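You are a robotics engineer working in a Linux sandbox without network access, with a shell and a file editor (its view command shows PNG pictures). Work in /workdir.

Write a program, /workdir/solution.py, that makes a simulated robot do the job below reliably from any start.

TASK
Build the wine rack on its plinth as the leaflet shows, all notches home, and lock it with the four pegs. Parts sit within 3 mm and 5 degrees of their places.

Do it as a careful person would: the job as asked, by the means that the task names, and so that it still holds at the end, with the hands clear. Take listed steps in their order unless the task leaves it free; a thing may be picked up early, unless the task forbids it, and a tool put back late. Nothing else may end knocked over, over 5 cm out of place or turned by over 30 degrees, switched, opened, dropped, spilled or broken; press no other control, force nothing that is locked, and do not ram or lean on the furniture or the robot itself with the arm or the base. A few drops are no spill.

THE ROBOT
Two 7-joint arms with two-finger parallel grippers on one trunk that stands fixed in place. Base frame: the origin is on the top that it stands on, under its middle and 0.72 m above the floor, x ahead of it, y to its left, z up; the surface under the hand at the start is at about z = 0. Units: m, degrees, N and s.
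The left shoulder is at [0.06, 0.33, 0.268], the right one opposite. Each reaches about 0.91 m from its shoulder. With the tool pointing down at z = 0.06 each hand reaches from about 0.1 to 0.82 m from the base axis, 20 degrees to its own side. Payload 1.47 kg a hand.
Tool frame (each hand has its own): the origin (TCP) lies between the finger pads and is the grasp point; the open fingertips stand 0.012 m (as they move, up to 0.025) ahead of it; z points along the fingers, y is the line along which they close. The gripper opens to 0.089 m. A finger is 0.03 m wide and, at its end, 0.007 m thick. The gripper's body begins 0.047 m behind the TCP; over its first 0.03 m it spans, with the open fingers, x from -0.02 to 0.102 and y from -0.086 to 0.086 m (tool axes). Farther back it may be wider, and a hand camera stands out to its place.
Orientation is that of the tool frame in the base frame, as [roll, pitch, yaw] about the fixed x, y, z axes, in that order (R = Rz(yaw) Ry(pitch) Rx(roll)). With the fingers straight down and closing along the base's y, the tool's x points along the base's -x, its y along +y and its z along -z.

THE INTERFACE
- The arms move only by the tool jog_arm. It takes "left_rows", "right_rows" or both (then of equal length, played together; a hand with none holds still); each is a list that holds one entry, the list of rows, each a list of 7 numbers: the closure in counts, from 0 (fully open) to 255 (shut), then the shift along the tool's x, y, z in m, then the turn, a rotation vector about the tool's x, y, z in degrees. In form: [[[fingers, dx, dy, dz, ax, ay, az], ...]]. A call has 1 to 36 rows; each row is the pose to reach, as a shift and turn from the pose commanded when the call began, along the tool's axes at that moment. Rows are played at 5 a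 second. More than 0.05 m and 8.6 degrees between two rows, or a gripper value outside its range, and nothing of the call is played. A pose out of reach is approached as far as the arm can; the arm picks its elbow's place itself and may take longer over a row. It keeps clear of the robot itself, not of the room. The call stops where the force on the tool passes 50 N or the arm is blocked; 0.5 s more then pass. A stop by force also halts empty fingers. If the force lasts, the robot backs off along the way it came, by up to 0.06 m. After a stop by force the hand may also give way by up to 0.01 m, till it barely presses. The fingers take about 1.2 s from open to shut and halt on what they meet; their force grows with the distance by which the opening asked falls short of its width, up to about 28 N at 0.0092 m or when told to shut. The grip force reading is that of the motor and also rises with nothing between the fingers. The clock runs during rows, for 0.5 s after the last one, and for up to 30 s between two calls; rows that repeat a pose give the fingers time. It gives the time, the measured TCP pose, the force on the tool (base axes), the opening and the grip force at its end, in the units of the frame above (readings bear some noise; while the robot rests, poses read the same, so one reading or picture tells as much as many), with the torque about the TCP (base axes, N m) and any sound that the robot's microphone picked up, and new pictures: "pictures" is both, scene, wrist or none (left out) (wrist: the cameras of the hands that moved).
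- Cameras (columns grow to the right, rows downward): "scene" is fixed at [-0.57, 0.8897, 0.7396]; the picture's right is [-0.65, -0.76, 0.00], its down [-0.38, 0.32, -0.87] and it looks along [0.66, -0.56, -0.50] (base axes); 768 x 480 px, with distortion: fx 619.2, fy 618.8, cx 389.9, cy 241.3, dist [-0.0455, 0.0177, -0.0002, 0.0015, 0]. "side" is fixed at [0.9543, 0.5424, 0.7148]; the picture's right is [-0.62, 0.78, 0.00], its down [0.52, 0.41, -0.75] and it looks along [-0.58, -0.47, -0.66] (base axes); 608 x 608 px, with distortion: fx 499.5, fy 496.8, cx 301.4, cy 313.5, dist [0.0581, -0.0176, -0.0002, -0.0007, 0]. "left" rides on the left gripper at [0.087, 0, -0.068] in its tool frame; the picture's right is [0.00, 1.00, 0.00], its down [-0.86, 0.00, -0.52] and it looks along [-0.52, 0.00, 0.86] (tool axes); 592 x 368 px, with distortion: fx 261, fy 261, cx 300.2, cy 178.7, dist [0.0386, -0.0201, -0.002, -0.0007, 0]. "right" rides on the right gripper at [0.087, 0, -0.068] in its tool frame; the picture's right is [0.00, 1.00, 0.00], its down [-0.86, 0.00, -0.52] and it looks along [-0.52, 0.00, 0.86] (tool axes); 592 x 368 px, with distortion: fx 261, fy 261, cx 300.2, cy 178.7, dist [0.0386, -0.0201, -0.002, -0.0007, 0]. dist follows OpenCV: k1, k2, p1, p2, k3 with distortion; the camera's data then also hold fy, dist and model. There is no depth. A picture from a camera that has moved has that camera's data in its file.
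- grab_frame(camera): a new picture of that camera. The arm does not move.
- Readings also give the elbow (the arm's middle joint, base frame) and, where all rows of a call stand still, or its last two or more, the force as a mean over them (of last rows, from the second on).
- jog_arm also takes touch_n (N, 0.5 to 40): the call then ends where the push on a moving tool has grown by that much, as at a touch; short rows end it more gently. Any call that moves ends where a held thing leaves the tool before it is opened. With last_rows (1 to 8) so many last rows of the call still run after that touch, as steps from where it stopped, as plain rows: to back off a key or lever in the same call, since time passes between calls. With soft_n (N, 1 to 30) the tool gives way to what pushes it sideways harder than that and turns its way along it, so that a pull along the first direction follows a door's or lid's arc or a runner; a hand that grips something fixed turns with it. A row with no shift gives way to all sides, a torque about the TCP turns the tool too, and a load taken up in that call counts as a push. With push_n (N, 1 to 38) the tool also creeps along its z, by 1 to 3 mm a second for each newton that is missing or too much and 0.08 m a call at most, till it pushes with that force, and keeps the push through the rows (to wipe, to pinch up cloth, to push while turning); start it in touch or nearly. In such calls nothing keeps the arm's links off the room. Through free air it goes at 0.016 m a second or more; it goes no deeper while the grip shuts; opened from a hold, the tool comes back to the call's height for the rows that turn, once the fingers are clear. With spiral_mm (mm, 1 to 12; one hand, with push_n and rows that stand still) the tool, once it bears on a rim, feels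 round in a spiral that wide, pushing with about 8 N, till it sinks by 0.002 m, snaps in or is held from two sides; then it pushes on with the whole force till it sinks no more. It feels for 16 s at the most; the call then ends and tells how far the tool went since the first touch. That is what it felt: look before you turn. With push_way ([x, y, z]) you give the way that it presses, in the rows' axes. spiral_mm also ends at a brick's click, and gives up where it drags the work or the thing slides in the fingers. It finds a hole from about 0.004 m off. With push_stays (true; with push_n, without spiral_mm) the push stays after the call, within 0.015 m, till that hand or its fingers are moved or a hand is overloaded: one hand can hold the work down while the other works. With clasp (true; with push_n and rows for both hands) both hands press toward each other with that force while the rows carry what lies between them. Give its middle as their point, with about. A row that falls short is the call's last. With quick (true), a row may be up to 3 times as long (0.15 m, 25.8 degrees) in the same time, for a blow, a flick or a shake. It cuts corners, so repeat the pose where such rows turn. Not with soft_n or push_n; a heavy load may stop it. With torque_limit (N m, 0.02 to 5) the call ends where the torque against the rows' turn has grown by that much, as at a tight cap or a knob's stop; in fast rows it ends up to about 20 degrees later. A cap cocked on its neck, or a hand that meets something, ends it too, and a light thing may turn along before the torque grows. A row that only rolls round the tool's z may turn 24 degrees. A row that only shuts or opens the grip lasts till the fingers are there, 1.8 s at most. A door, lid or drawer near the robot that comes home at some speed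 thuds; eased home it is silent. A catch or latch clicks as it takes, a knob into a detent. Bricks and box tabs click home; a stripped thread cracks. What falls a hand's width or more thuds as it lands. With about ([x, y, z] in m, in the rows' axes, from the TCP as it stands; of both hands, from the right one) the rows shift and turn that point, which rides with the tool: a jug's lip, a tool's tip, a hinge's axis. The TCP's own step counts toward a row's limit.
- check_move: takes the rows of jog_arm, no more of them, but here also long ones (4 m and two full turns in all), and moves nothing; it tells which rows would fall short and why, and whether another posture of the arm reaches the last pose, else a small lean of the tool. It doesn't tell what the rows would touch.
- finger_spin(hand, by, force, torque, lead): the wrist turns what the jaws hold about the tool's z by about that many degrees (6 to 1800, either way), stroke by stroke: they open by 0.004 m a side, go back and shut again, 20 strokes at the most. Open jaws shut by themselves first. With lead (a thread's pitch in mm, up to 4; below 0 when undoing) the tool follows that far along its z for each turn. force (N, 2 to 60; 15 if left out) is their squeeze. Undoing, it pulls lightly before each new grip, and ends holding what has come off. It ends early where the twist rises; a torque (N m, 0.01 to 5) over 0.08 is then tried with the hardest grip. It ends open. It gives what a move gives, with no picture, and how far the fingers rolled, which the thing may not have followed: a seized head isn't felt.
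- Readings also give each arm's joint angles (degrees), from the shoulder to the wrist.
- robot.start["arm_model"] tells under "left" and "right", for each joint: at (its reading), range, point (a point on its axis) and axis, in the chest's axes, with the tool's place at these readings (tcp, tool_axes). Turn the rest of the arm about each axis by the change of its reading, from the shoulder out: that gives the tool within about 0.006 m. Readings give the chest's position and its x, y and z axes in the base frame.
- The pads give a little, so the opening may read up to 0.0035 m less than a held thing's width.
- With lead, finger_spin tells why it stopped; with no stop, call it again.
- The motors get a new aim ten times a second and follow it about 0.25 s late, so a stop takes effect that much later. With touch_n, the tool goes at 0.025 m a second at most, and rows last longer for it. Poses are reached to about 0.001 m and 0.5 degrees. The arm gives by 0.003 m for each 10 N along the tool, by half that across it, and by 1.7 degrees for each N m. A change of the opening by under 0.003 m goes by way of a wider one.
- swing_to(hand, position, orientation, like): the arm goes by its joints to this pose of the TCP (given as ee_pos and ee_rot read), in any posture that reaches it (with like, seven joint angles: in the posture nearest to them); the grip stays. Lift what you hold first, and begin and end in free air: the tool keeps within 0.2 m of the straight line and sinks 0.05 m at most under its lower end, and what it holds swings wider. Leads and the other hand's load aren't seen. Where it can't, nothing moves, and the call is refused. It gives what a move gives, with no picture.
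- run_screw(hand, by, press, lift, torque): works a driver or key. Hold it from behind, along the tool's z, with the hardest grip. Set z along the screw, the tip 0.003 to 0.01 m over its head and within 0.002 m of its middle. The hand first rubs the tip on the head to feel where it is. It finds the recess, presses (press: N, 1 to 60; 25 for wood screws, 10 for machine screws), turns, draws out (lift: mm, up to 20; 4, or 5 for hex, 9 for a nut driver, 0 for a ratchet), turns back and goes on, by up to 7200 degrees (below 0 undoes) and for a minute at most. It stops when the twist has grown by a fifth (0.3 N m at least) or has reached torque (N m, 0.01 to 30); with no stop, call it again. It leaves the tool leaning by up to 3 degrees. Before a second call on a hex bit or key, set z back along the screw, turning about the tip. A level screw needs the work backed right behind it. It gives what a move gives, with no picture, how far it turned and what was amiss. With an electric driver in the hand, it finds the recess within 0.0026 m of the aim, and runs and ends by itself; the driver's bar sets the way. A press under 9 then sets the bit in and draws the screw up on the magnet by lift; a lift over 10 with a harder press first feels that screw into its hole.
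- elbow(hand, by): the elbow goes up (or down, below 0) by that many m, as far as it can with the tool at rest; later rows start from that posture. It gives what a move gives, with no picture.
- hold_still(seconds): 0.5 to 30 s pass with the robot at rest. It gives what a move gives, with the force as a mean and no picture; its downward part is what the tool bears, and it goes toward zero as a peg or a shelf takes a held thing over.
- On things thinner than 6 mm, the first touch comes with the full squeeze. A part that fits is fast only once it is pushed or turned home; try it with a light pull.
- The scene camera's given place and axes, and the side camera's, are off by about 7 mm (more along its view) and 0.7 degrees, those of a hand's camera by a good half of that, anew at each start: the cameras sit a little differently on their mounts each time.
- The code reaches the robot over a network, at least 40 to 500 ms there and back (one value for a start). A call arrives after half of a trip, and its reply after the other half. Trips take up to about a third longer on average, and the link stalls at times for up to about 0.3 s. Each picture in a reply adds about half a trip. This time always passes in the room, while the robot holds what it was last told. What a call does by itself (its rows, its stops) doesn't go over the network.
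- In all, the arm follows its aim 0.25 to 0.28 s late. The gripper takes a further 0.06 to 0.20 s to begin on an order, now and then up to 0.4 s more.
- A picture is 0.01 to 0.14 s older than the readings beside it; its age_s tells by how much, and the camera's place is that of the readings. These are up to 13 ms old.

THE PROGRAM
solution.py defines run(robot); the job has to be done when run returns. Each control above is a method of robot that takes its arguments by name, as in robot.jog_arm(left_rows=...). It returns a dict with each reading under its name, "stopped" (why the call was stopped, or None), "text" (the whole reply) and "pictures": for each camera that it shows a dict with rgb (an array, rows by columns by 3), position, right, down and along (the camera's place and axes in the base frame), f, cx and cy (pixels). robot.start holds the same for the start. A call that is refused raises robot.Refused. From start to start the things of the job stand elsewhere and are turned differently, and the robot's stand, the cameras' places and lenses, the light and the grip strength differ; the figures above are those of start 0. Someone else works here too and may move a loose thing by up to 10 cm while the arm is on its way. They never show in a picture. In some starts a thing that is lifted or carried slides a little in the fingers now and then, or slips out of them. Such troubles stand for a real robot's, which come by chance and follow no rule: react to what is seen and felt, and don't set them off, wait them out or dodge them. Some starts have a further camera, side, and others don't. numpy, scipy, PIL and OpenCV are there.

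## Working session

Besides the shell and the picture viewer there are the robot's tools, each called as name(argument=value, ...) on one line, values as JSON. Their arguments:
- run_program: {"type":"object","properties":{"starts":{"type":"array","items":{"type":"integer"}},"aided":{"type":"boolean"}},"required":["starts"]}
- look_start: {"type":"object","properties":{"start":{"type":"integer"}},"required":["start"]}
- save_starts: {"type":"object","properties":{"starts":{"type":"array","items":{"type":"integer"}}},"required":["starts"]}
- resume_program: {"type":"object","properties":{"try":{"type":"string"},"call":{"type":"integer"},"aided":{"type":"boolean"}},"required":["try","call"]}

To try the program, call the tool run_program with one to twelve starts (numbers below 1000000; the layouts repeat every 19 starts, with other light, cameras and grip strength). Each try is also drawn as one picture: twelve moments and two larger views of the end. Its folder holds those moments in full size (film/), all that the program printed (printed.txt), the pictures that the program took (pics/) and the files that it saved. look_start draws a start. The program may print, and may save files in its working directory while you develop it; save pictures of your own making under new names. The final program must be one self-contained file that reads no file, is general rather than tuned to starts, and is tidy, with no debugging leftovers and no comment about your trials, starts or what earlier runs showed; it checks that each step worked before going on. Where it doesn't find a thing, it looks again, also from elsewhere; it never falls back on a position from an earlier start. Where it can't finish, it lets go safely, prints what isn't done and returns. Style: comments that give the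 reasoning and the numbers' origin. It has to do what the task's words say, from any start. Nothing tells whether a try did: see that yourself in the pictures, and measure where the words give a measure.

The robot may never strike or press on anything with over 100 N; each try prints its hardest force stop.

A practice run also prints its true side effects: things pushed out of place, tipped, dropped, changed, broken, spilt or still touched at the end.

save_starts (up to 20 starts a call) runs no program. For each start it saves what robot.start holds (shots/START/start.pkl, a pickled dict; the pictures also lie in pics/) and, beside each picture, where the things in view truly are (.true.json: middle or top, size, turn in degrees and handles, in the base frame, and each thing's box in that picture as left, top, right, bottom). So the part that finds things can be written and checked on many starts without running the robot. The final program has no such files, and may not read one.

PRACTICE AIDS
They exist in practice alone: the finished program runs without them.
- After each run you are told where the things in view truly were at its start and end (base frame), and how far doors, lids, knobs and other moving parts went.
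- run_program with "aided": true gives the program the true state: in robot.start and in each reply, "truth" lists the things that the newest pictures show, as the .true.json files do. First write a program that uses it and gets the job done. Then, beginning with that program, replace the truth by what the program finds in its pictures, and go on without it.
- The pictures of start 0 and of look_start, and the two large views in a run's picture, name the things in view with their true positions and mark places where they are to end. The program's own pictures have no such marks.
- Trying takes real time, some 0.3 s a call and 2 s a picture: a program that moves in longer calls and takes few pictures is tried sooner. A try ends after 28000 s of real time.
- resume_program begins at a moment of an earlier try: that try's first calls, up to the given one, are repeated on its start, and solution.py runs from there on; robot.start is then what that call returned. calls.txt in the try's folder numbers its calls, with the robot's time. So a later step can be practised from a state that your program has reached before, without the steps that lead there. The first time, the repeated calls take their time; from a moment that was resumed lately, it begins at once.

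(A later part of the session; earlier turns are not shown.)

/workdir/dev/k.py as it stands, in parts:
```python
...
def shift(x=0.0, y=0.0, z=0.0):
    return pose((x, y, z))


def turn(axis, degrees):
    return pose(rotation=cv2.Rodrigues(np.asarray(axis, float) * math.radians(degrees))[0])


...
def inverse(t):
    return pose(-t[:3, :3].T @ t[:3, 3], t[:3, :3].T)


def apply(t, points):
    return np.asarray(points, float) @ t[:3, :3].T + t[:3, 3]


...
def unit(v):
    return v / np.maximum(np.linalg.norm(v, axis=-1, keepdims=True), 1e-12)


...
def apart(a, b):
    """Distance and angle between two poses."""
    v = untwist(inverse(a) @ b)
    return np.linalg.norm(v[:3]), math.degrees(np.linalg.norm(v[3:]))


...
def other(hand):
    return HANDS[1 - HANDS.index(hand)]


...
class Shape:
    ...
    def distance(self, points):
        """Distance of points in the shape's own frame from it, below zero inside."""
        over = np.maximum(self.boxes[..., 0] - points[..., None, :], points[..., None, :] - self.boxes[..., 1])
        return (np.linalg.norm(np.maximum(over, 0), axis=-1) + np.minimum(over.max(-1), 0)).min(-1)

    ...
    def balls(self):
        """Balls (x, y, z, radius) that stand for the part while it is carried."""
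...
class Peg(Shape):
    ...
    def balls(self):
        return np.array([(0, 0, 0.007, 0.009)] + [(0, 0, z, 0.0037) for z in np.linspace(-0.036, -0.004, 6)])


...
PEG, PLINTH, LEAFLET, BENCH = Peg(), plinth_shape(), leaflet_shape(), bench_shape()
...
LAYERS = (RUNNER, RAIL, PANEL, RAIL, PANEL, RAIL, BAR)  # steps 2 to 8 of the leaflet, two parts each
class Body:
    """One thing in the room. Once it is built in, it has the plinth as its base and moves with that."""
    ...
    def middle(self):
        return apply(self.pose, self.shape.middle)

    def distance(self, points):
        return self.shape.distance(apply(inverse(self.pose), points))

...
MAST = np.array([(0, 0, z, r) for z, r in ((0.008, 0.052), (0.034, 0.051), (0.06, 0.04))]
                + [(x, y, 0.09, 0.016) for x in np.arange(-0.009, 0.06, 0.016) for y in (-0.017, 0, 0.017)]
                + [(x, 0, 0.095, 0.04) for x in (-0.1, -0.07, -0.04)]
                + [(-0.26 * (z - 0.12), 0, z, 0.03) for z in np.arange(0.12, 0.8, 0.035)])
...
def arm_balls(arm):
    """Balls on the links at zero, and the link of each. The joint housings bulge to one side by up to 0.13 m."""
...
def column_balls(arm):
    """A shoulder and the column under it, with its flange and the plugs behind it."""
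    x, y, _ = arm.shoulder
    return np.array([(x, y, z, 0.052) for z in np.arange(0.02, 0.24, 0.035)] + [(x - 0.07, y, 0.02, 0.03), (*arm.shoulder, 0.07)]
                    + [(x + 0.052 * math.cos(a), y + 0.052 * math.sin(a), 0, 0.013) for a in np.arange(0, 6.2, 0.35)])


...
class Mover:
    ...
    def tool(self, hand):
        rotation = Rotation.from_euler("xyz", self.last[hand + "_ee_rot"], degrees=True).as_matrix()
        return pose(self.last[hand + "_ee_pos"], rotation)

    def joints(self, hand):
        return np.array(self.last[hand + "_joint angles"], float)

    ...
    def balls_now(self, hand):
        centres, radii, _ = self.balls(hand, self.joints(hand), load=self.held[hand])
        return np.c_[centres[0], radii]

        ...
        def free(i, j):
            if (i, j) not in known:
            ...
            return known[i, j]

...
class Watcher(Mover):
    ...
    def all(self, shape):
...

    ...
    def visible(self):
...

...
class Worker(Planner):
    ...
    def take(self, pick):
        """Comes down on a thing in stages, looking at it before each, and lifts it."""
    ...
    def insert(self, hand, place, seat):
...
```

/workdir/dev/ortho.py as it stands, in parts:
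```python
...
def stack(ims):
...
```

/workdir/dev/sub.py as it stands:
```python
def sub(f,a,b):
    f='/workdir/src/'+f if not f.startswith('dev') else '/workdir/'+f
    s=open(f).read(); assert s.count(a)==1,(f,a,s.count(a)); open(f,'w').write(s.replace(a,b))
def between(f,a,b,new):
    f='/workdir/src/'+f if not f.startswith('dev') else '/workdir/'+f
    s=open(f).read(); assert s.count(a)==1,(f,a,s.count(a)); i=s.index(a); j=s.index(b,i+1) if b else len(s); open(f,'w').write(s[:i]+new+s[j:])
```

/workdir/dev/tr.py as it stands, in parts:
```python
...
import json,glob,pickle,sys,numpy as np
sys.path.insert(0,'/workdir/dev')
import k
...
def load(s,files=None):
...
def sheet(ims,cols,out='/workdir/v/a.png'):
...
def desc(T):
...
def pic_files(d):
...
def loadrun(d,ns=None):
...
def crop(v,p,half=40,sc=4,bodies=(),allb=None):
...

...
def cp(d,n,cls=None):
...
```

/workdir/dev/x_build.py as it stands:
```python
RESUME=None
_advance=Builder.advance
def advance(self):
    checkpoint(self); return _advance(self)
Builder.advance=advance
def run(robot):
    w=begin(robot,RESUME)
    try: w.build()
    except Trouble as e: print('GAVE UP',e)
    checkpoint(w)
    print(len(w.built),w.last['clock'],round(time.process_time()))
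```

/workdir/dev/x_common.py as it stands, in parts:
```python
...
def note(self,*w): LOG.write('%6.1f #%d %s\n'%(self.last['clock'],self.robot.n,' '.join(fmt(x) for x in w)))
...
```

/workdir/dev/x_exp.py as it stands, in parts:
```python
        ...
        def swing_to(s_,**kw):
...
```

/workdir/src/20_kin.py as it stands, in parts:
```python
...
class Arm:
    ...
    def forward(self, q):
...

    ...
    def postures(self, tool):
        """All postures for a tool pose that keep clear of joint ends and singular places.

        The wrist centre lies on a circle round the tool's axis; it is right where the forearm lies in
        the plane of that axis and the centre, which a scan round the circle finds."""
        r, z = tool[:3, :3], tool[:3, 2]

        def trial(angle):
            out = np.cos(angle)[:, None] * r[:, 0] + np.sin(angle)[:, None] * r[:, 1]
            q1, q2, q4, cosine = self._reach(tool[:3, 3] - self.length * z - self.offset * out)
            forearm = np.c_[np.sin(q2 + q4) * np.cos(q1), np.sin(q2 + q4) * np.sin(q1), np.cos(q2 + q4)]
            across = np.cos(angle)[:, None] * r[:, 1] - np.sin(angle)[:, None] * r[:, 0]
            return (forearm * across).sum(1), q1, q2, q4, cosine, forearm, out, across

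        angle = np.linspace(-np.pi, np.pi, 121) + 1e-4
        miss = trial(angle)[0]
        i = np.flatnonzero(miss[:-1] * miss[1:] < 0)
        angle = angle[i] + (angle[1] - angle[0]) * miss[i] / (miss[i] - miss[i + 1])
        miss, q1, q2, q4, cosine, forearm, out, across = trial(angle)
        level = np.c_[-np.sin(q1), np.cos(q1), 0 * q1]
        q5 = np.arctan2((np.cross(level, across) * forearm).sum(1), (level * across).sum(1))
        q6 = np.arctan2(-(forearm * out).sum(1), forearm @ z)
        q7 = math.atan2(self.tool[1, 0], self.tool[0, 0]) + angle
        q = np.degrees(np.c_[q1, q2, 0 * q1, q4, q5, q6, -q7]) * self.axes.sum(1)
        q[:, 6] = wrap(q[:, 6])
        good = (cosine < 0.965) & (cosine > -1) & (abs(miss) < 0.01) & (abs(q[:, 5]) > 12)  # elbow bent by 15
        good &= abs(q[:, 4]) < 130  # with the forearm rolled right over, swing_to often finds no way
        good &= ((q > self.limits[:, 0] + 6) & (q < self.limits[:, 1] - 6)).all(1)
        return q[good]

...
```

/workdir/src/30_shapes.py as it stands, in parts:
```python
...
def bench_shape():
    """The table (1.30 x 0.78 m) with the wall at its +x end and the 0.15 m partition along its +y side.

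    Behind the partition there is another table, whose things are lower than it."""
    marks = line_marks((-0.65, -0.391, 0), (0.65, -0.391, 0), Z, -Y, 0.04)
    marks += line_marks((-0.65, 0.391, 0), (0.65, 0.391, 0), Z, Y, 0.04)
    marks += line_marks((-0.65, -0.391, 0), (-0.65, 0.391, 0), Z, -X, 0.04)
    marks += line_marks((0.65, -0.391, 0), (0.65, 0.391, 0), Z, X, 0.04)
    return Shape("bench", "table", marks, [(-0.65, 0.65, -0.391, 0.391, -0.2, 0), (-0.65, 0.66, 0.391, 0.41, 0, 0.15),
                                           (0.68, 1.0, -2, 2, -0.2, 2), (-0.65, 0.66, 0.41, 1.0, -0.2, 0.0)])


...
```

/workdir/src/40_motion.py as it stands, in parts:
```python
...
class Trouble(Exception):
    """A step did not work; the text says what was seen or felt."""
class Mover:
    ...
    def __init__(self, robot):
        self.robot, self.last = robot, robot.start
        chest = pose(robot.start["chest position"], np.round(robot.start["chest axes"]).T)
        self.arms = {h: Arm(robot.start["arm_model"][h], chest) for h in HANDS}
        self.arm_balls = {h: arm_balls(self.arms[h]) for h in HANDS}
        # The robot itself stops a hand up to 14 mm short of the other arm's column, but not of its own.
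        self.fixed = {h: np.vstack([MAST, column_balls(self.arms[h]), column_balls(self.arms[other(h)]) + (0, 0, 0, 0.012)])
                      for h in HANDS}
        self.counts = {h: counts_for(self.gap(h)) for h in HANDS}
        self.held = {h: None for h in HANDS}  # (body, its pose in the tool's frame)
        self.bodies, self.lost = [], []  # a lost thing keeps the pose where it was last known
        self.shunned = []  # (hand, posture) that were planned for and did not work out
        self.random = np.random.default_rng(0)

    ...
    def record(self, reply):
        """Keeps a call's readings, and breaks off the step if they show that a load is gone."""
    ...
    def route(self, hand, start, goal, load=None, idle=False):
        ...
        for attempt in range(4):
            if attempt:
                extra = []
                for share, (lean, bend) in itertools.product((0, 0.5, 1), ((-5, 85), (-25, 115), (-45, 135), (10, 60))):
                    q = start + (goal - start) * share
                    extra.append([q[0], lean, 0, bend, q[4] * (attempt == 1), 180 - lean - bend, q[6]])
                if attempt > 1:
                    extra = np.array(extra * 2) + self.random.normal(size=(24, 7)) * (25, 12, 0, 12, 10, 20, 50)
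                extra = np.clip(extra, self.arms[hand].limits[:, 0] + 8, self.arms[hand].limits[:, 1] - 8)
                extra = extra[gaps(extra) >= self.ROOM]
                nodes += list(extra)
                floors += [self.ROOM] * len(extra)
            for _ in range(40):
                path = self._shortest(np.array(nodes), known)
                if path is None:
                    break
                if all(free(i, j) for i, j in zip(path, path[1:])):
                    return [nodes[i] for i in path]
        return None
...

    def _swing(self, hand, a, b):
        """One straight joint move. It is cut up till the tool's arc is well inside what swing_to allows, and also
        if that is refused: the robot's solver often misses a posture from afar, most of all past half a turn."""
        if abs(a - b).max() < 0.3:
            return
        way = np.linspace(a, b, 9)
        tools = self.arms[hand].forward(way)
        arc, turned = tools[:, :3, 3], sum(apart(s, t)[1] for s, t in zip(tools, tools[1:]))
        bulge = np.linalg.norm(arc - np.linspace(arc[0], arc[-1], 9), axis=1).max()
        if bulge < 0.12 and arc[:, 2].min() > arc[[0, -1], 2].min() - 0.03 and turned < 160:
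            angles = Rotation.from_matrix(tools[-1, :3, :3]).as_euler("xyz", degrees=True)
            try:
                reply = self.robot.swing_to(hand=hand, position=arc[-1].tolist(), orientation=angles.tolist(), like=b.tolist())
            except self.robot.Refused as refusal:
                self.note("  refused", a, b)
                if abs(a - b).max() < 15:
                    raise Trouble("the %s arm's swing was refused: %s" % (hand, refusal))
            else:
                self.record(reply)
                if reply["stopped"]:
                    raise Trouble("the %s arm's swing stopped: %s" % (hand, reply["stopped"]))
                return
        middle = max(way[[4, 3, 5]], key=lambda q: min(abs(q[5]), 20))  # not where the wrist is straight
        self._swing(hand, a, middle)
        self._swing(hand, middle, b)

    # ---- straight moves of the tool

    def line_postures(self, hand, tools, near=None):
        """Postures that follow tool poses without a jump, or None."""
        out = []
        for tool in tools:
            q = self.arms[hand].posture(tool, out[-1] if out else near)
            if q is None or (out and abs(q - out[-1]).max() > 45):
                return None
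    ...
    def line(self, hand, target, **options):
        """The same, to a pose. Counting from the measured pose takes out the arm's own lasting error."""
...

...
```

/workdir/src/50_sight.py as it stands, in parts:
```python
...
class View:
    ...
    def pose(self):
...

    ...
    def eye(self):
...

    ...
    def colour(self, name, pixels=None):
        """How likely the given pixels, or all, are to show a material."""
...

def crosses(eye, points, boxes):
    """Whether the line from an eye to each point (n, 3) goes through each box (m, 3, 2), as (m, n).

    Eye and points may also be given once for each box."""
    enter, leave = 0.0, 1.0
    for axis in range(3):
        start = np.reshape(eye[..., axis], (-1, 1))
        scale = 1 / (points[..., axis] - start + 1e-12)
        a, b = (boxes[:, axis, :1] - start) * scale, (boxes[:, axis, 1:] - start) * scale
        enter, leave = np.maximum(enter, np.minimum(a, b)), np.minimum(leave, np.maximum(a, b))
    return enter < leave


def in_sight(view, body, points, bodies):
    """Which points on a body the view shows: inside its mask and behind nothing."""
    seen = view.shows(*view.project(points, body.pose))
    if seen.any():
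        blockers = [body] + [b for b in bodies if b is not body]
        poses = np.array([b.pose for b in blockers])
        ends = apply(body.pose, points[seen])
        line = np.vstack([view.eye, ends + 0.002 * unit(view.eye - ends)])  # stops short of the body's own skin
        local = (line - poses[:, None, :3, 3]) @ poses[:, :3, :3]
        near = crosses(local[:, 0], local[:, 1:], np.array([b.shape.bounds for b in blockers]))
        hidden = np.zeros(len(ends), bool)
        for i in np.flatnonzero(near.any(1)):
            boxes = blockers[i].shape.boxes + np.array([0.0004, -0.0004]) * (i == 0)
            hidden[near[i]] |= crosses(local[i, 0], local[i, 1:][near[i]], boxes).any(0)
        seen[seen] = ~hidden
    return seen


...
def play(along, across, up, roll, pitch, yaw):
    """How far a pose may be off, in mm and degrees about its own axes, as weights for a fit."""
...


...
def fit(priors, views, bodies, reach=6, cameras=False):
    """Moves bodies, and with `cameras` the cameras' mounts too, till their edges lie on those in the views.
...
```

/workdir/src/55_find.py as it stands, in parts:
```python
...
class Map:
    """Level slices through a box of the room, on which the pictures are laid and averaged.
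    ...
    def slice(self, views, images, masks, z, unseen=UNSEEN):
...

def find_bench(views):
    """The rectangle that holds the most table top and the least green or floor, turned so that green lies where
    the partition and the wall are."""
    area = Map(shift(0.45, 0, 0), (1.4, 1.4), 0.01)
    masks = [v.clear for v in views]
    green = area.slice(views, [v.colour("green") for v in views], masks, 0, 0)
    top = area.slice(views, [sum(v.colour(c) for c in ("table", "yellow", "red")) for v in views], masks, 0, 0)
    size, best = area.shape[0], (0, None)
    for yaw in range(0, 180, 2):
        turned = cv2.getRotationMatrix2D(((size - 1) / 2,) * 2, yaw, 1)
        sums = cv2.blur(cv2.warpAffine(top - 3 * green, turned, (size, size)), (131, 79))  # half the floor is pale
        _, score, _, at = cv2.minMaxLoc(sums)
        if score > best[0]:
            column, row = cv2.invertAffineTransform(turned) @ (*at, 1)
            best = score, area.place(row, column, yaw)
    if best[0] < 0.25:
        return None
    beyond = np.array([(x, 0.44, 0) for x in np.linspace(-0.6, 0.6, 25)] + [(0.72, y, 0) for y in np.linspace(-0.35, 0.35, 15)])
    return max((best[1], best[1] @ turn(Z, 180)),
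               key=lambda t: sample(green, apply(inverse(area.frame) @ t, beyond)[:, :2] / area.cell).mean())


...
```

```bash
cd /workdir && cat > /tmp/a.py <<'E'
import sys; sys.path.insert(0,'/workdir/dev')
from tr import *
np.set_printoptions(precision=0,suppress=True,linewidth=200)
def rep(w,h,q,gap=None):
    C,R,n=w.balls(h,q,gap); link=w.arm_balls[h][1]; C=C[0]; B=np.c_[C,R]
    def near(A,F):
        d=np.linalg.norm(A[:,None,:3]-F[:,:3],axis=-1)-A[:,None,3]-F[:,3]; i,j=np.unravel_index(d.argmin(),d.shape); return '%.0f(%d,%d)'%(d.min()*1000,i,j)
    outer=np.r_[link>=2,np.ones(len(R)-n,bool)]
    o=w.balls_now(other(h))
    print(h,np.array(q),'mast',near(B[outer],MAST),'ocol',near(B,column_balls(w.arms[other(h)])),'other',near(B,o),'fore',near(B[n:],B[:n][(link>=2)&(link<=4)]),n)
for n in (535,587,605,623,641,659,677):
    fs=sorted(int(os.path.basename(f)[:-4]) for f in glob.glob('runs/018_start15/cp/*'))
    m=min(f for f in fs if f>=n-1); w=cp('018_start15',m); rep(w,'left',w.joints('left')); print('   ',m,w.joints('right'),w.tool('left')[:3,3]*1000)
w=cp('018_start12',521); rep(w,'left',[-22.5,41.1,0,83.6,73.5,145.9,57.2]); rep(w,'left',w.joints('left')); print(w.joints('right'))
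rows=pickle.load(open('/tmp/sw.pkl','rb'))
for k,a,b,g,t,c in rows:
    if k=='ok' and b[5]>140: rep(w,'left',b)
E
python3 /tmp/a.py; grep -n "refused" runs/018_start17/log.txt | cut -c1-220; sed -n '/^534/p;/^586/p' runs/018_start15/calls.txt | cut -c1-900
```

```text
left [ 71.  50.   7.  74.   2.  58. -17.] mast 69(3,29) ocol 23(89,2) other 55(22,0) fore 49(71,11) 24
    534 [-30. -30.   0.  45.   0. 130. 100.] [ 196. -309.   46.]
left [ 75.  49.   1.  76.   7.  57. -20.] mast 55(3,29) ocol 23(89,2) other 61(20,0) fore 49(71,11) 24
    586 [ 10. -30.   0.  46.  -0. 130. -12.] [ 195. -306.   43.]
left [ 73.  42.   3.  92.  13.  37. -25.] mast 74(3,30) ocol 26(89,2) other 67(23,0) fore 48(71,11) 24
    604 [ -11.  -30.   -0.   45.    1.  130. -101.] [ 196. -305.   40.]
left [ 72.  49.   6.  75.   3.  58. 162.] mast 66(3,29) ocol 25(55,2) other 55(22,0) fore 49(37,11) 24
    622 [ -31.  -30.   -0.   45.    0.  130. -100.] [ 198. -308.   47.]
left [ 77.  36.   2. 108.  19.  12. -30.] mast 62(5,30) ocol 25(89,2) other 66(23,0) fore 47(71,11) 24
    640 [-29. -20.  -1. 110.  -0.  90. -99.] [ 193. -299.   43.]
left [ 77.  36.   1. 108.  21.  13. 147.] mast 59(5,30) ocol 26(55,2) other 68(23,0) fore 46(37,11) 24
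    658 [ -31.  -40.    1.  125.    0.   95. -100.] [ 195. -301.   42.]
left [ 75.  42.   1.  92.  16.  37. 152.] mast 68(3,30) ocol 27(55,2) other 68(23,0) fore 47(37,11) 24
    676 [ -29.  -20.   -1.  110.   -0.   90. -100.] [ 197. -307.   39.]
left [-22.  41.   0.  84.  74. 146.  57.] mast 410(0,28) ocol 468(1,8) other 470(1,0) fore 30(37,10) 24
left [-22.  33.   2.  78.  67. 136.  63.] mast 390(0,29) ocol 467(1,8) other 470(1,0) fore 40(37,10) 24
[-11. -30.  -0.  44.   1. 130.  99.]
left [120. -55.   0. 152. -66. 151.  24.] mast 101(14,31) ocol 403(21,8) other 351(21,8) fore 30(37,10) 24
left [ 51. -18.   2. 120.  -1. 141. -49.] mast 179(17,27) ocol 364(24,8) other 366(24,0) fore 44(71,11) 24
left [ 18.   6.  -0. 103.  20. 143. -27.] mast 235(3,32) ocol 443(24,8) other 446(24,0) fore 44(3,10) 24
left [ 48.  -8.   0. 119. -25. 152.  66.] mast 207(5,33) ocol 397(21,8) other 399(18,8) fore 22(37,10) 24
left [-121.  -62.   -0.  145.   50.  141. -118.] mast 196(0,27) ocol 380(8,8) other 375(8,4) fore 34(71,10) 24
left [-29.  52.  -0.  43.  74. 143. 164.] mast 441(0,27) ocol 472(1,8) other 474(1,0) fore 21(0,9) 24
left [  -3.    2.   -0.   71.   14.  145. -158.] mast 264(3,32) ocol 462(1,8) other 464(1,0) fore 27(0,9) 24
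left [-35.  -0.  -0.  94.   8. 145. -81.] mast 297(0,31) ocol 476(1,8) other 478(1,0) fore 32(71,10) 24
left [ 30.  20.   0.  85.  14. 160.  14.] mast 226(3,31) ocol 426(89,8) other 417(10,8) fore 11(3,9) 24
left [ 19.  23.   0.  97.  -2. 145. -92.] mast 265(3,30) ocol 461(24,8) other 447(10,8) fore 31(71,10) 24
left [  37.    7.    0.   79.  -30.  149. -125.] mast 203(3,32) ocol 477(1,8) other 417(18,26) fore 26(71,10) 24
left [-46.  -4.  -0.  82.  10. 142. 105.] mast 282(0,31) ocol 486(1,8) other 488(1,0) fore 37(37,10) 24
left [-67.   5.  -0.  98.  51. 152. 140.] mast 320(0,31) ocol 508(1,8) other 510(1,0) fore 28(0,9) 24
left [ -88.  -22.   -0.  124.   52.  153. -130.] mast 216(0,31) ocol 496(6,8) other 464(7,8) fore 22(71,10) 24
left [  48.   48.    0.   45.  -69.  156. -159.] mast 174(3,28) ocol 337(10,8) other 335(12,4) fore 2(0,8) 24
left [ 40.  10.   0.  61.  13. 148. -71.] mast 198(3,32) ocol 393(24,8) other 349(24,62) fore 31(71,10) 24
left [ -8.  36.  -0.  63.  -1. 141.  89.] mast 376(0,28) ocol 463(1,8) other 465(1,0) fore 36(37,10) 24
left [ -30.   31.   -0.   71.   50.  154. -131.] mast 396(0,29) ocol 473(1,8) other 475(1,0) fore 22(71,10) 24
left [  40.   14.    0.   75.   20.  148. -157.] mast 197(3,31) ocol 361(55,8) other 365(55,0) fore 23(0,9) 24
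left [ 23.   9.   0.  76.  43. 143. -38.] mast 231(3,32) ocol 421(40,8) other 395(24,62) fore 45(71,10) 24
left [  5.  -4.   0. 112. -55. 143. -52.] mast 232(3,32) ocol 462(1,8) other 458(10,8) fore 41(71,10) 24
left [-10.   9.  -0.  76.  30. 151. 125.] mast 300(3,31) ocol 463(1,8) other 465(1,0) fore 32(37,10) 24
left [  6.  39.   0.  64.  45. 155. -47.] mast 340(3,28) ocol 462(1,8) other 465(1,0) fore 30(71,10) 24
left [-129.  -53.    0.  150.   63.  145.   44.] mast 231(0,28) ocol 434(7,8) other 416(8,8) fore 33(37,10) 24
left [-140.  -57.    0.  149.   64.  157.   55.] mast 263(0,27) ocol 453(8,8) other 448(8,8) fore 17(37,10) 24
left [ 60.  15.   0.  88. -21. 160. 160.] mast 157(3,32) ocol 294(21,8) other 283(18,62) fore -10(0,8) 24
left [ 67.  40.   0.  54. -24. 143.  63.] mast 100(3,30) ocol 218(21,8) other 214(18,62) fore 33(37,10) 24
left [ 20.  22.  -0.  78.   5. 144. -70.] mast 261(3,30) ocol 464(3,8) other 445(10,8) fore 35(71,10) 24
left [ 24.  29.  -0.  73.   6. 153. -77.] mast 257(3,30) ocol 433(24,8) other 433(10,8) fore 24(71,10) 24
left [   9.    0.    0.   92.   29.  143. -146.] mast 238(3,32) ocol 463(1,8) other 456(10,8) fore 37(71,10) 24
left [ 15.  10.  -6.  79.  -3. 145. -94.] mast 259(3,31) ocol 465(1,8) other 459(10,8) fore 31(71,10) 24
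left [  8.  20.   0.  67. -35. 147. -41.] mast 291(3,31) ocol 463(1,8) other 465(1,0) fore 40(71,10) 24
left [-13.  -6.  -0.  99.   4. 147.  94.] mast 248(3,32) ocol 464(1,8) other 466(1,0) fore 30(37,10) 24
left [ 23.  11.   0.  98.   3. 156.  93.] mast 234(3,32) ocol 468(1,8) other 437(10,8) fore 20(37,10) 24
left [-78. -13.  -0. 129.  39. 141. -56.] mast 248(0,31) ocol 511(5,8) other 500(7,8) fore 42(71,10) 24
150: 407.8 #216   refused [ 85.9  15.8   0.1 155.4  42.2 -57.3 -85.8] [ 76.2096  -9.7      0.0375 130.15     6.2542  34.7625 -54.2452]
151: 409.9 #218   refused [ 82.2661   6.2375   0.0766 145.9313  28.7203 -22.7766 -73.967 ] [ 76.2096  -9.7      0.0375 130.15     6.2542  34.7625 -54.2452]
152: 409.9 #219   refused [ 82.2661   6.2375   0.0766 145.9313  28.7203 -22.7766 -73.967 ] [ 78.4808  -3.7234   0.0521 136.068   14.679   13.1854 -61.6409]
153: 409.9 #220   refused [ 82.2661   6.2375   0.0766 145.9313  28.7203 -22.7766 -73.967 ] [ 80.8466   2.5021   0.0674 142.2325  23.4548  -9.2908 -69.3447]
154:       TROUBLE the left arm's swing was refused: it found no way there; nothing moved
262: 606.2 #340   refused [  84.6   -5.1    6.1  150.2   65.3  -42.5 -114.1] [ 77.4865 -15.05     3.05   132.6     35.5269  23.75   -86.8496]
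263: 608.5 #342   refused [  81.9324   -8.8312    4.9562  143.6      54.1351  -17.6562 -103.8811] [ 77.4865 -15.05     3.05   132.6     35.5269  23.75   -86.8496]
264: 608.5 #343   refused [  81.9324   -8.8312    4.9562  143.6      54.1351  -17.6562 -103.8811] [ 79.1537 -12.718    3.7648 136.725   42.505    8.2227 -93.2364]
265: 609.8 #345   refused [ 80.8904 -10.2888   4.5095 141.0219  49.7738  -7.9517 -99.8893] [ 79.1537 -12.718    3.7648 136.725   42.505    8.2227 -93.2364]
266: 611.1 #347   refused [ 79.805  -11.807    4.0441 138.3363  45.2308   2.1573 -95.7312] [ 79.1537 -12.718    3.7648 136.725   42.505    8.2227 -93.2364]
267:       TROUBLE the left arm's swing was refused: it found no way there; nothing moved
534 975.2 s grab_frame
586 1081.9 s grab_frame
```

```bash
cd /workdir && cp -r src src_018
cat > /tmp/e.py <<'E'
import sys; sys.path.insert(0,'/workdir/dev')
from sub import *
sub('20_kin.py','''        good = (cosine < 0.965) & (cosine > -1) & (abs(miss) < 0.01) & (abs(q[:, 5]) > 12)  # elbow bent by 15
        good &= abs(q[:, 4]) < 130  # with the forearm rolled right over, swing_to often finds no way
''','''        good = (cosine < 0.965) & (cosine > -1) & (abs(miss) < 0.01)  # the elbow is bent by 15 degrees or more
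        # Where the wrist passes through straight, swing_to may end with the elbow anywhere; so it bends one way only.
        good &= (q[:, 5] > 15) & (q[:, 5] < 150) & (abs(q[:, 4]) < 130)
''')
sub('40_motion.py','''        # The robot itself stops a hand up to 14 mm short of the other arm's column, but not of its own.
        self.fixed = {h: np.vstack([MAST, column_balls(self.arms[h]), column_balls(self.arms[other(h)]) + (0, 0, 0, 0.012)])''','''        # The robot itself stops a hand up to 27 mm short of the other arm's column, but not of its own.
        self.fixed = {h: np.vstack([MAST, column_balls(self.arms[h]), column_balls(self.arms[other(h)]) + (0, 0, 0, 0.027)])''')
sub('40_motion.py','''                extra = np.clip(extra, self.arms[hand].limits[:, 0] + 8, self.arms[hand].limits[:, 1] - 8)
''','''                extra = np.clip(extra, self.arms[hand].limits[:, 0] + 8, self.arms[hand].limits[:, 1] - 8)
                extra[:, 5] = np.clip(extra[:, 5], 30, 135)
''')
between('40_motion.py','    def _swing(self','    # ---- straight moves','''    def _swing(self, hand, a, b):
        """One straight joint move, in hops. From afar the robot's solver may miss the posture that is asked for and
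        take another, the more so the straighter the wrist is. A hop of a few degrees that it refuses is jogged."""
        if abs(a - b).max() < 0.3:
            return
        way = np.linspace(a, b, 9)
        tools = self.arms[hand].forward(way)
        arc, turned = tools[:, :3, 3], sum(apart(s, t)[1] for s, t in zip(tools, tools[1:]))
        bulge = np.linalg.norm(arc - np.linspace(arc[0], arc[-1], 9), axis=1).max()
        short = max(turned, abs(a - b).max()) < np.clip(1.6 * min(a[5], b[5]), 30, 95)
        if short and bulge < 0.12 and arc[:, 2].min() > arc[[0, -1], 2].min() - 0.03:  # well inside swing_to's bounds
            angles = Rotation.from_matrix(tools[-1, :3, :3]).as_euler("xyz", degrees=True)
            try:
                self.record(self.robot.swing_to(hand=hand, position=arc[-1].tolist(), orientation=angles.tolist(), like=b.tolist()))
            except self.robot.Refused:
                self.note("  refused", a, b)
                short = abs(a - b).max() < 12
                if short:
                    self.line(hand, tools[-1])
            if short:
                if self.last["stopped"] or abs(self.joints(hand) - b).max() > 35:
                    self.shunned.append((hand, b))
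                    raise Trouble("the %s arm did not get to its posture: %s" % (hand, self.last["stopped"]))
                return
        self._swing(hand, a, way[4])
        self._swing(hand, way[4], b)

''')
sub('30_shapes.py','''(0.68, 1.0, -2, 2, -0.2, 2), (-0.65, 0.66, 0.41, 1.0, -0.2, 0.0)])''','''(0.68, 1.0, -2, 2, -0.2, 2), (0.655, 1.0, -2, 2, 0.2, 0.5),
                                           (-0.65, 0.66, 0.41, 1.0, -0.2, 0.0)])''')
sub('30_shapes.py','with the wall at its +x end and the 0.15 m partition along its +y side.','with the wall and its moulding at its +x end and the 0.15 m partition on its +y side.')
E
python3 /tmp/e.py && dev/build.sh dev/x_common.py dev/x_build.py && (python3 dev/sim_plan.py 0 1 2 3 4 5 6 7 8 9 > /tmp/o1 & python3 dev/sim_plan.py 11 12 13 14 15 16 17 18 > /tmp/o2; wait; cat /tmp/o1 /tmp/o2)
```

```text
0 18 39s Ur2/28,33 Ul6/29,44 Rl2/29,35 Rl2/29,35 Pr1/29,35 Pr1/29,35 Rl2/29,35 Rr2/29,35 Pr1/29,35 Pr1/29,35 Rr2/29,35 Rr5/29,35 Br1/30,46 Br1/29,35 gl0/30,38 gr0/30,38 gl0/30,38 gr1/30,43
1 18 48s gl2>(0.28,0.54) Ul2/28,30 Ul2/28,33 Rl2/29,35 Rr2/29,35 Pl1/29,35 Pl1/29,35 Rr2/29,35 Rr2/29,35 Pl1/29,35 Pl1/30,46 Rr2/29,35 Rr6/38,59 Bl4/29,35 Bl7/29,41 gl0/30,38 gr0/30,38 gr0/30,38 gl1/30,43
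2 18 28s gl5>(0.26,-0.00) Ur2/28,33 Ur9/29,44 Rr2/29,41 Rr2/29,35 Pr1/29,35 Pr1/30,46 Rr2/29,35 Rr2/29,35 Pr1/29,35 Pr1/30,46 Rr2/30,46 Rr2/30,46 Br1/29,35 Br2/29,41 gr0/30,43 gr0/32,61 gr0/32,61 gr2/30,38
3 18 22s Ul2/28,33 Ur2/28,39 Rl2/29,35 Rl2/29,35 Pl1/29,35 Pr1/30,46 Rl2/29,35 Rl2/29,35 Pl1/29,41 Pl1/29,35 Rl2/29,35 Rl2/29,35 Bl1/30,46 Bl1/29,35 gr0/30,38 gl1/30,38 gr0/30,38 gl2/31,59
4 18 30s Ur2/28,39 Ur11/28,39 Rl2/29,35 Rl2/29,35 Pr1/29,35 Pr1/30,50 Rl2/29,35 Rr2/29,35 Pr1/29,35 Pr1/29,35 Rr2/29,35 Rr2/29,35 Bl2/29,35 Br3/30,46 gl0/30,38 gl0/30,38 gr0/31,48 gr2/38,52
5 18 36s Ul2/37,55 Ur4/28,33 Rl2/30,46 Rl2/29,35 Pr1/29,35 Pl1/29,35 Rl2/29,35 Rl2/29,35 Pl1/29,35 Pl1/29,35 Rl2/30,46 Rl2/30,46 Bl1/29,35 Bl2/30,46 gl1/30,38 gr4/40,73 gl4/30,38 gl22>(0.10,0.07) gr3/40,65
6 18 33s gl21>(0.38,0.38) gl17>(0.35,0.56) Ul2/28,22 Ul6/28,39 Rr2/29,35 Rr2/29,35 Pl1/29,41 Pl1/29,41 Rr2/29,35 Rr2/29,35 Pl1/29,35 Pl1/29,41 Rr2/29,35 Rr3/29,35 Bl1/29,35 Bl3/30,46 gl1/30,38 gl1/30,38 gl1/37,59 gl11>(0.38,0.38) gl1/30,43
7 18 21s gl11>(0.24,0.06) Ul2/29,44 Ul5/28,33 Rl2/29,41 Rr2/29,41 Pl1/29,35 Pl1/29,35 Rr2/29,35 Rr2/29,35 Pl1/29,35 Pl1/29,35 Rr2/29,35 Rr3/30,46 Bl1/29,35 Bl1/29,35 gl0/30,43 gr0/30,43 gr4/30,39 gl10/31,51
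8 18 46s gl4>(0.29,0.04) gl9>(0.24,0.06) Ul2/28,33 Ul8/29,44 Rl2/28,24 {10s} Rr2/29,41 Pl1/29,35 Pl1/29,35 Rr2/30,46 Rr2/29,35 Pl1/29,35 Pl1/29,35 Rr2/29,35 Rr4/30,46 Bl1/29,35 Bl1/29,35 gr0/30,43 gr1/30,38 gr1/30,38 gl1/31,49
9 18 59s Ul2/28,33 Ul6/37,64 Rl2/30,46 Rr2/29,35 Pl1/30,58 Pl1/29,35 Rr2/37,34 Rr2/28,24 Pl1/29,41 Pl1/29,35 Rr4/BLIND {12s} Rr8/29,41 Bl1/29,35 Bl5/29,35 gl0/30,38 gl0/30,38 gl1/30,38 gl11>(0.55,-0.01) gr0/30,38
11 18 40s gl11>(0.55,-0.01) gl23>(0.43,-0.01) Ul2/28,22 Ul2/29,44 Rl2/29,35 Rr2/29,35 Pl1/30,46 Pl1/30,46 Rr2/29,35 Rr2/29,35 Pl1/30,46 Pl1/30,46 Rr2/29,35 Rr15/29,35 Bl1/29,35 Bl5/29,41 gr0/30,38 gr0/30,38 gr0/30,38 gl4/30,43
12 18 42s gl0>(0.24,0.06) gl0>(0.27,0.02) Ul2/28,33 Ul2/28,33 Rl2/29,41 Rr2/30,50 Pl1/29,35 Pl1/29,35 Rr2/29,35 Rr2/29,35 Pl1/29,35 Pl1/29,35 Rr2/29,35 Rr10/30,46 Bl1/29,35 Bl4/30,46 gr0/30,43 gr1/30,38 gr1/30,38 gl2/31,48
13 18 32s gl2>(0.12,0.07) Ul2/28,33 Ul8/37,55 Rl2/30,46 Rl2/30,46 Pr1/29,35 Pl1/29,35 Rl2/29,35 Rl2/30,46 Pl1/29,35 Pl4/29,35 Rl2/29,35 Rl2/29,41 Bl2/30,46 Bl2/29,35 gr0/30,43 gl0/30,39 gr1/40,66 gr4/30,39
14 18 23s Ul2/36,32 Ul2/28,39 Rl2/29,35 Rr2/29,35 Pl1/29,35 Pl1/29,41 Rr2/29,35 Rr2/29,35 Pl1/29,35 Pl1/29,35 Rr2/29,35 Rl2/29,35 Bl2/29,35 Bl9/30,46 gr0/30,38 gr0/30,38 gr7/30,37 gr1>(0.55,-0.08) gl0/30,43
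15 18 44s Ur2/36,38 Ur12 {15s}/29,44 Rr2/29,35 Rr2/29,35 Pr1/30,46 Pr1/30,46 Rr2/30,46 Rr2/30,46 Pr1/30,46 Pr1/30,46 Rr2/29,35 Rl3/29,35 Br2/29,41 Br3/29,35 gl0/30,38 gr4/30,37 gr6/30,38 gr7/30,53
16 18 32s gl2>(0.24,0.14) gl23>(0.29,0.18) gl7>(0.24,0.22) Ul2/29,44 Ul2/28,33 Rr2/30,50 Rr2/30,50 Pl1/29,35 Pl1/29,35 Rr2/28,24 Rr2/29,35 Pl1/29,35 Pl1/29,35 Rr2/29,35 Rr4/30,46 Bl1/29,35 Bl10/29,35 gr0/30,43 gr0/30,38 gr0/30,38 gr1/30,38
17 18 44s gr26>(0.18,-0.02) Ur2/29,48 Ur3/28,22 Rr2/37,50 Rr2/30,46 Pr1/28,24 Pr1/30,50 Rr2/30,46 Rr2/29,35 Pr1/29,41 Pr1/30,50 Rr2/29,35 Rr2/29,35 Br1/29,35 Br1/29,41 gr1/30,38 gr1/30,38 gr2/31,48 gl1>(0.15,-0.02) gr0/38,52
18 18 65s gr2>(0.34,0.11) gr11>(0.29,0.07) Ul2/29,48 Ul7/28,33 Rr2/29,35 Rr2/29,35 Pl1/29,41 Pr1/30,46 Rr2/29,35 Rr2/29,35 Pl1/30,46 Pr1/30,46 Rr2/30,46 Rr11/29,35 Bl1/30,46 {12s} Bl4/29,35 gr0/30,38 gr0/30,43 gl0/30,38 gl5 {11s}>(0.36,0.11) gr0/30,38
```

```bash
cd /workdir && cat > /tmp/e.py <<'E'
import sys; sys.path.insert(0,'/workdir/dev')
from sub import *
between('50_sight.py','def crosses(','def in_sight','''def meets(eye, points, boxes):
    """At what share of the way from an eye to each point (n, 3) each box (m, 3, 2) is met, as (m, n); 1 if it isn't.

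    Eye and points may also be given once for each box."""
    enter, leave = 0.0, 1.0
    for axis in range(3):
        start = np.reshape(eye[..., axis], (-1, 1))
        scale = 1 / (points[..., axis] - start + 1e-12)
        a, b = (boxes[:, axis, :1] - start) * scale, (boxes[:, axis, 1:] - start) * scale
        enter, leave = np.maximum(enter, np.minimum(a, b)), np.minimum(leave, np.maximum(a, b))
    return np.where(enter < leave, enter, 1)


def expected(view, bodies, colour):
    """What a view would show of some bodies: how high the surface is at each pixel, and whether it has a colour."""
    size = view.free.shape[::-1]
    pixels = np.indices(np.array(size[::-1]) // 2).reshape(2, -1).T[:, None, ::-1] * 2 + 0.5  # half size will do
    lens = np.vstack([np.c_[np.diag(view.focal), view.centre], Z])
    rays = cv2.undistortPoints(pixels, lens, np.array(view.dist, float))[:, 0]
    ends = apply(view.pose, 2 * np.c_[rays, np.ones(len(rays))])
    share, coloured = np.ones(len(ends)), np.zeros(len(ends))
    for body in bodies:
        line = apply(inverse(body.pose), np.vstack([view.eye, ends]))
        near = np.flatnonzero(meets(line[0], line[1:], body.shape.bounds[None])[0] < share)
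        met = meets(line[0], line[1:][near], body.shape.boxes).min(0)
        coloured[near[met < share[near]]] = body.shape.colour == colour
        share[near] = np.minimum(share[near], met)
    height = view.eye[2] + share * (ends[:, 2] - view.eye[2])
    return [cv2.resize(image.reshape(size[1] // 2, -1).astype(np.float32), size) for image in (height, coloured)]


''')
sub('50_sight.py','near = crosses(local[:, 0], local[:, 1:], np.array([b.shape.bounds for b in blockers]))','near = meets(local[:, 0], local[:, 1:], np.array([b.shape.bounds for b in blockers])) < 1')
sub('50_sight.py','hidden[near[i]] |= crosses(local[i, 0], local[i, 1:][near[i]], boxes).any(0)','hidden[near[i]] |= meets(local[i, 0], local[i, 1:][near[i]], boxes).min(0) < 1')
sub('55_find.py','def find_bench(views):','''def tumbled_candidates(shape, views, frame, half, known, random):
    """The likeliest poses of a part that may stand, lean or lie anyhow, best first, with their scores.

    A point in space speaks for the part where the pictures show its colour and no known thing explains that, and
    against it where one shows another colour. Random poses are then jogged toward the points that speak for it."""
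    area = Map(frame, half, 0.004)
    images, floors = [], []
    for view in views:
        floor, explained = expected(view, known, shape.colour)
        likely, fresh = view.colour(shape.colour), 1 - cv2.dilate(explained, np.ones((5, 5)))
        images.append(fresh * np.minimum(2 * likely, 1) - 2 * np.maximum(1 - 4 * likely, 0))
        floors.append(np.where(view.clear, floor, np.inf))
    top = 0.12 + max(b.middle[2] for b in known if b.shape in LAYERS + (PLINTH,))
    volume = np.array([area.slice(views, images, [np.uint8(floor < z) for floor in floors], z, -0.2)
                       for z in np.arange(0, top, area.cell)])
    volume = np.pad(volume, 1, constant_values=-2)
    hot = np.argwhere(volume > 0.25)[:, ::-1] * area.cell
    if len(hot) < 100:
        return []
    probes = random.uniform(shape.low + 0.002, shape.high - 0.002, (400, 3))
    probes = probes[shape.distance(probes) < -0.001][:150] - shape.middle

    def score(centres, turns):
        cells = (centres[:, None] + probes @ turns.transpose(0, 2, 1)) / area.cell + 0.5
        return volume.take(np.ravel_multi_index(cells.astype(int).T[::-1], volume.shape, "clip")).mean(0)

    a, b = hot[random.integers(len(hot), size=(2, 40000))]
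    pairs = np.flatnonzero(abs(np.linalg.norm(b - a, axis=1) / shape.high[0] - 1.2) < 0.8)[:6000]
    along = unit(b - a)[pairs]
    across = unit(np.cross(along, random.normal(size=along.shape)))
    centres, turns = (a + b)[pairs] / 2, np.stack([along, across, np.cross(along, across)], -1)
    scores = score(centres, turns)
    for number in range(90):  # ever fewer poses take ever smaller steps, in the ways that the shape leaves unsure
        keep = np.argsort(-scores)[:max(200, int(2000 * 0.93 ** number))]
        centres, turns, scores = centres[keep], turns[keep], scores[keep]
        steps = random.normal(size=(len(keep), 6)) * (random.random((len(keep), 6)) < 0.4) * 0.98 ** number
        steps *= np.r_[0.02, 0.005, 0.008, 0.012 / shape.high[2], 0.02 / shape.high[0], 0.008 / shape.high[0]]
        trial = centres + np.einsum("nij,nj->ni", turns, steps[:, :3]), turns @ Rotation.from_rotvec(steps[:, 3:]).as_matrix()
        found = score(*trial)
        better = found > scores
        centres[better], turns[better], scores[better] = trial[0][better], trial[1][better], found[better]
    out = []
    for i in np.argsort(-scores):
        where = area.frame @ pose(centres[i] - area.cell, turns[i])
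        if all(min(np.linalg.norm(apply(where, probes) - apply(t @ turn(Z, a), probes), axis=1).mean() for a in (0, 180)) > 0.006
               for t, _ in out):
            out.append((where, scores[i]))
            if len(out) > 5:
                break
    return [(where @ shift(*-shape.middle), value) for where, value in out]


def find_bench(views):''')
E
python3 /tmp/e.py && dev/build.sh dev/x_common.py dev/x_build.py && cat > dev/t_tumble.py <<'E'
import sys,time; sys.path.insert(0,'/workdir/dev')
from tr import *
ims=[]
for run,n,lo,hi in (('018_start13',182,183,189),('018_start17',245,246,253),('018_start15',185,186,193)):
    w=cp(run,n); ns=[m for m in sorted(pic_files('runs/'+run)) if lo<=m<=hi][:3]; vs=loadrun('runs/'+run,ns)
    sh=w.lost[0].shape; t=time.process_time()
    c=tumbled_candidates(sh,vs,w.bench.pose,(0.66,0.42),[b for b in w.bodies if b.shape.colour],w.random); print(run,ns,time.process_time()-t)
    res=[]
    for T,s in c:
        b=Body(sh,T); m=fit({b:(T,play(8,8,8,8,4,4))},vs,w.visible(),9)[b]; print(desc(T),'%.2f'%s,desc(b.pose),np.round(m,2)); res.append((m.share,b))
    b=max(res,key=lambda r:r[0])[1]
    ims+=[crop(v,b.middle,130,2,[b],w.visible()+[b]) for v in vs]
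sheet(ims,3)
E
rm -f v/a.png; python3 dev/t_tumble.py
```

```text
018_start13 [184, 187, 189] 1.1752307610000001
(496.7 -205.8 108.1 | 161.19 -8.08 3.76) 0.75 (501.1 -202.5 99.8 | 160.85 -7.56 2.57) [  0.45 173.     0.21]
(504.9 -203.4 110.3 | 159.59 -0.27 0.59) 0.75 (505.0 -199.2 109.0 | 160.22 -1.59 0.66) [4.20e-01 2.95e+02 2.50e-01]
(513.9 -241.3 6.2 | -19.47 -5.13 2.15) 0.75 (512.1 -235.2 6.9 | -19.48 -3.06 0.99) [  0.48 216.     0.31]
(490.2 -202.8 110.3 | 158.29 -9.78 3.99) 0.75 (494.0 -198.2 100.6 | 159.56 -10.93 0.65) [  0.35 131.     0.2 ]
(508.5 -240.8 11.2 | -20.28 -2.83 2.05) 0.74 (510.0 -235.2 8.6 | -19.79 -2.45 0.73) [  0.46 221.     0.26]
(509.7 -237.9 12.1 | 18.24 9.23 -177.38) 0.73 (513.6 -236.3 4.0 | 19.65 7.48 -177.67) [  0.44 184.     0.23]
018_start17 [249, 251, 253] 1.2949300099999999
(339.7 137.3 46.1 | 160.68 0.52 -89.65) 0.88 (340.6 138.6 30.6 | 154.37 0.32 -89.76) [4.50e-01 4.31e+02 3.00e-01]
(336.9 143.3 46.9 | -175.31 1.24 90.96) 0.88 (339.5 135.7 39.2 | -156.70 -4.44 90.61) [4.20e-01 4.36e+02 2.80e-01]
(335.6 137.5 9.8 | -2.66 -0.78 90.42) 0.88 (339.5 138.6 21.0 | -4.88 0.42 90.06) [3.60e-01 3.22e+02 5.00e-02]
(337.1 130.0 48.2 | -171.20 -0.77 89.78) 0.88 (337.5 137.2 54.3 | -159.90 3.01 89.87) [4.30e-01 4.03e+02 2.60e-01]
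(336.2 138.9 14.5 | 1.00 2.12 90.18) 0.88 (339.4 137.8 20.7 | -4.74 0.68 90.07) [3.60e-01 3.22e+02 5.00e-02]
(337.0 137.9 53.6 | -179.95 0.22 89.78) 0.88 (338.5 138.5 39.6 | -174.92 0.72 90.12) [4.00e-01 3.28e+02 2.10e-01]
018_start15 [189, 191, 193] 1.2598057420000002
(349.6 236.7 4.5 | -1.81 0.31 -89.69) 0.89 (349.5 240.9 5.0 | -0.59 -0.05 -90.28) [  0.77 420.     0.69]
(350.2 246.2 7.7 | -4.98 3.25 89.70) 0.89 (349.6 240.9 5.0 | 0.49 0.04 89.72) [  0.78 427.     0.69]
(349.8 241.3 8.7 | 1.40 1.28 90.24) 0.89 (349.5 240.9 5.0 | 0.57 0.04 89.72) [  0.78 420.     0.69]
(350.0 248.0 44.0 | -178.27 2.36 90.17) 0.89 (349.3 241.0 47.9 | -179.81 0.29 89.80) [  0.54 309.     0.52]
(350.6 238.3 45.4 | -179.17 1.11 89.94) 0.89 (349.1 240.0 44.4 | -179.11 1.00 89.83) [  0.54 341.     0.48]
(351.5 234.7 11.6 | 6.71 1.41 -90.12) 0.89 (349.5 240.9 5.0 | -0.59 -0.02 -90.28) [  0.77 422.     0.69]
```

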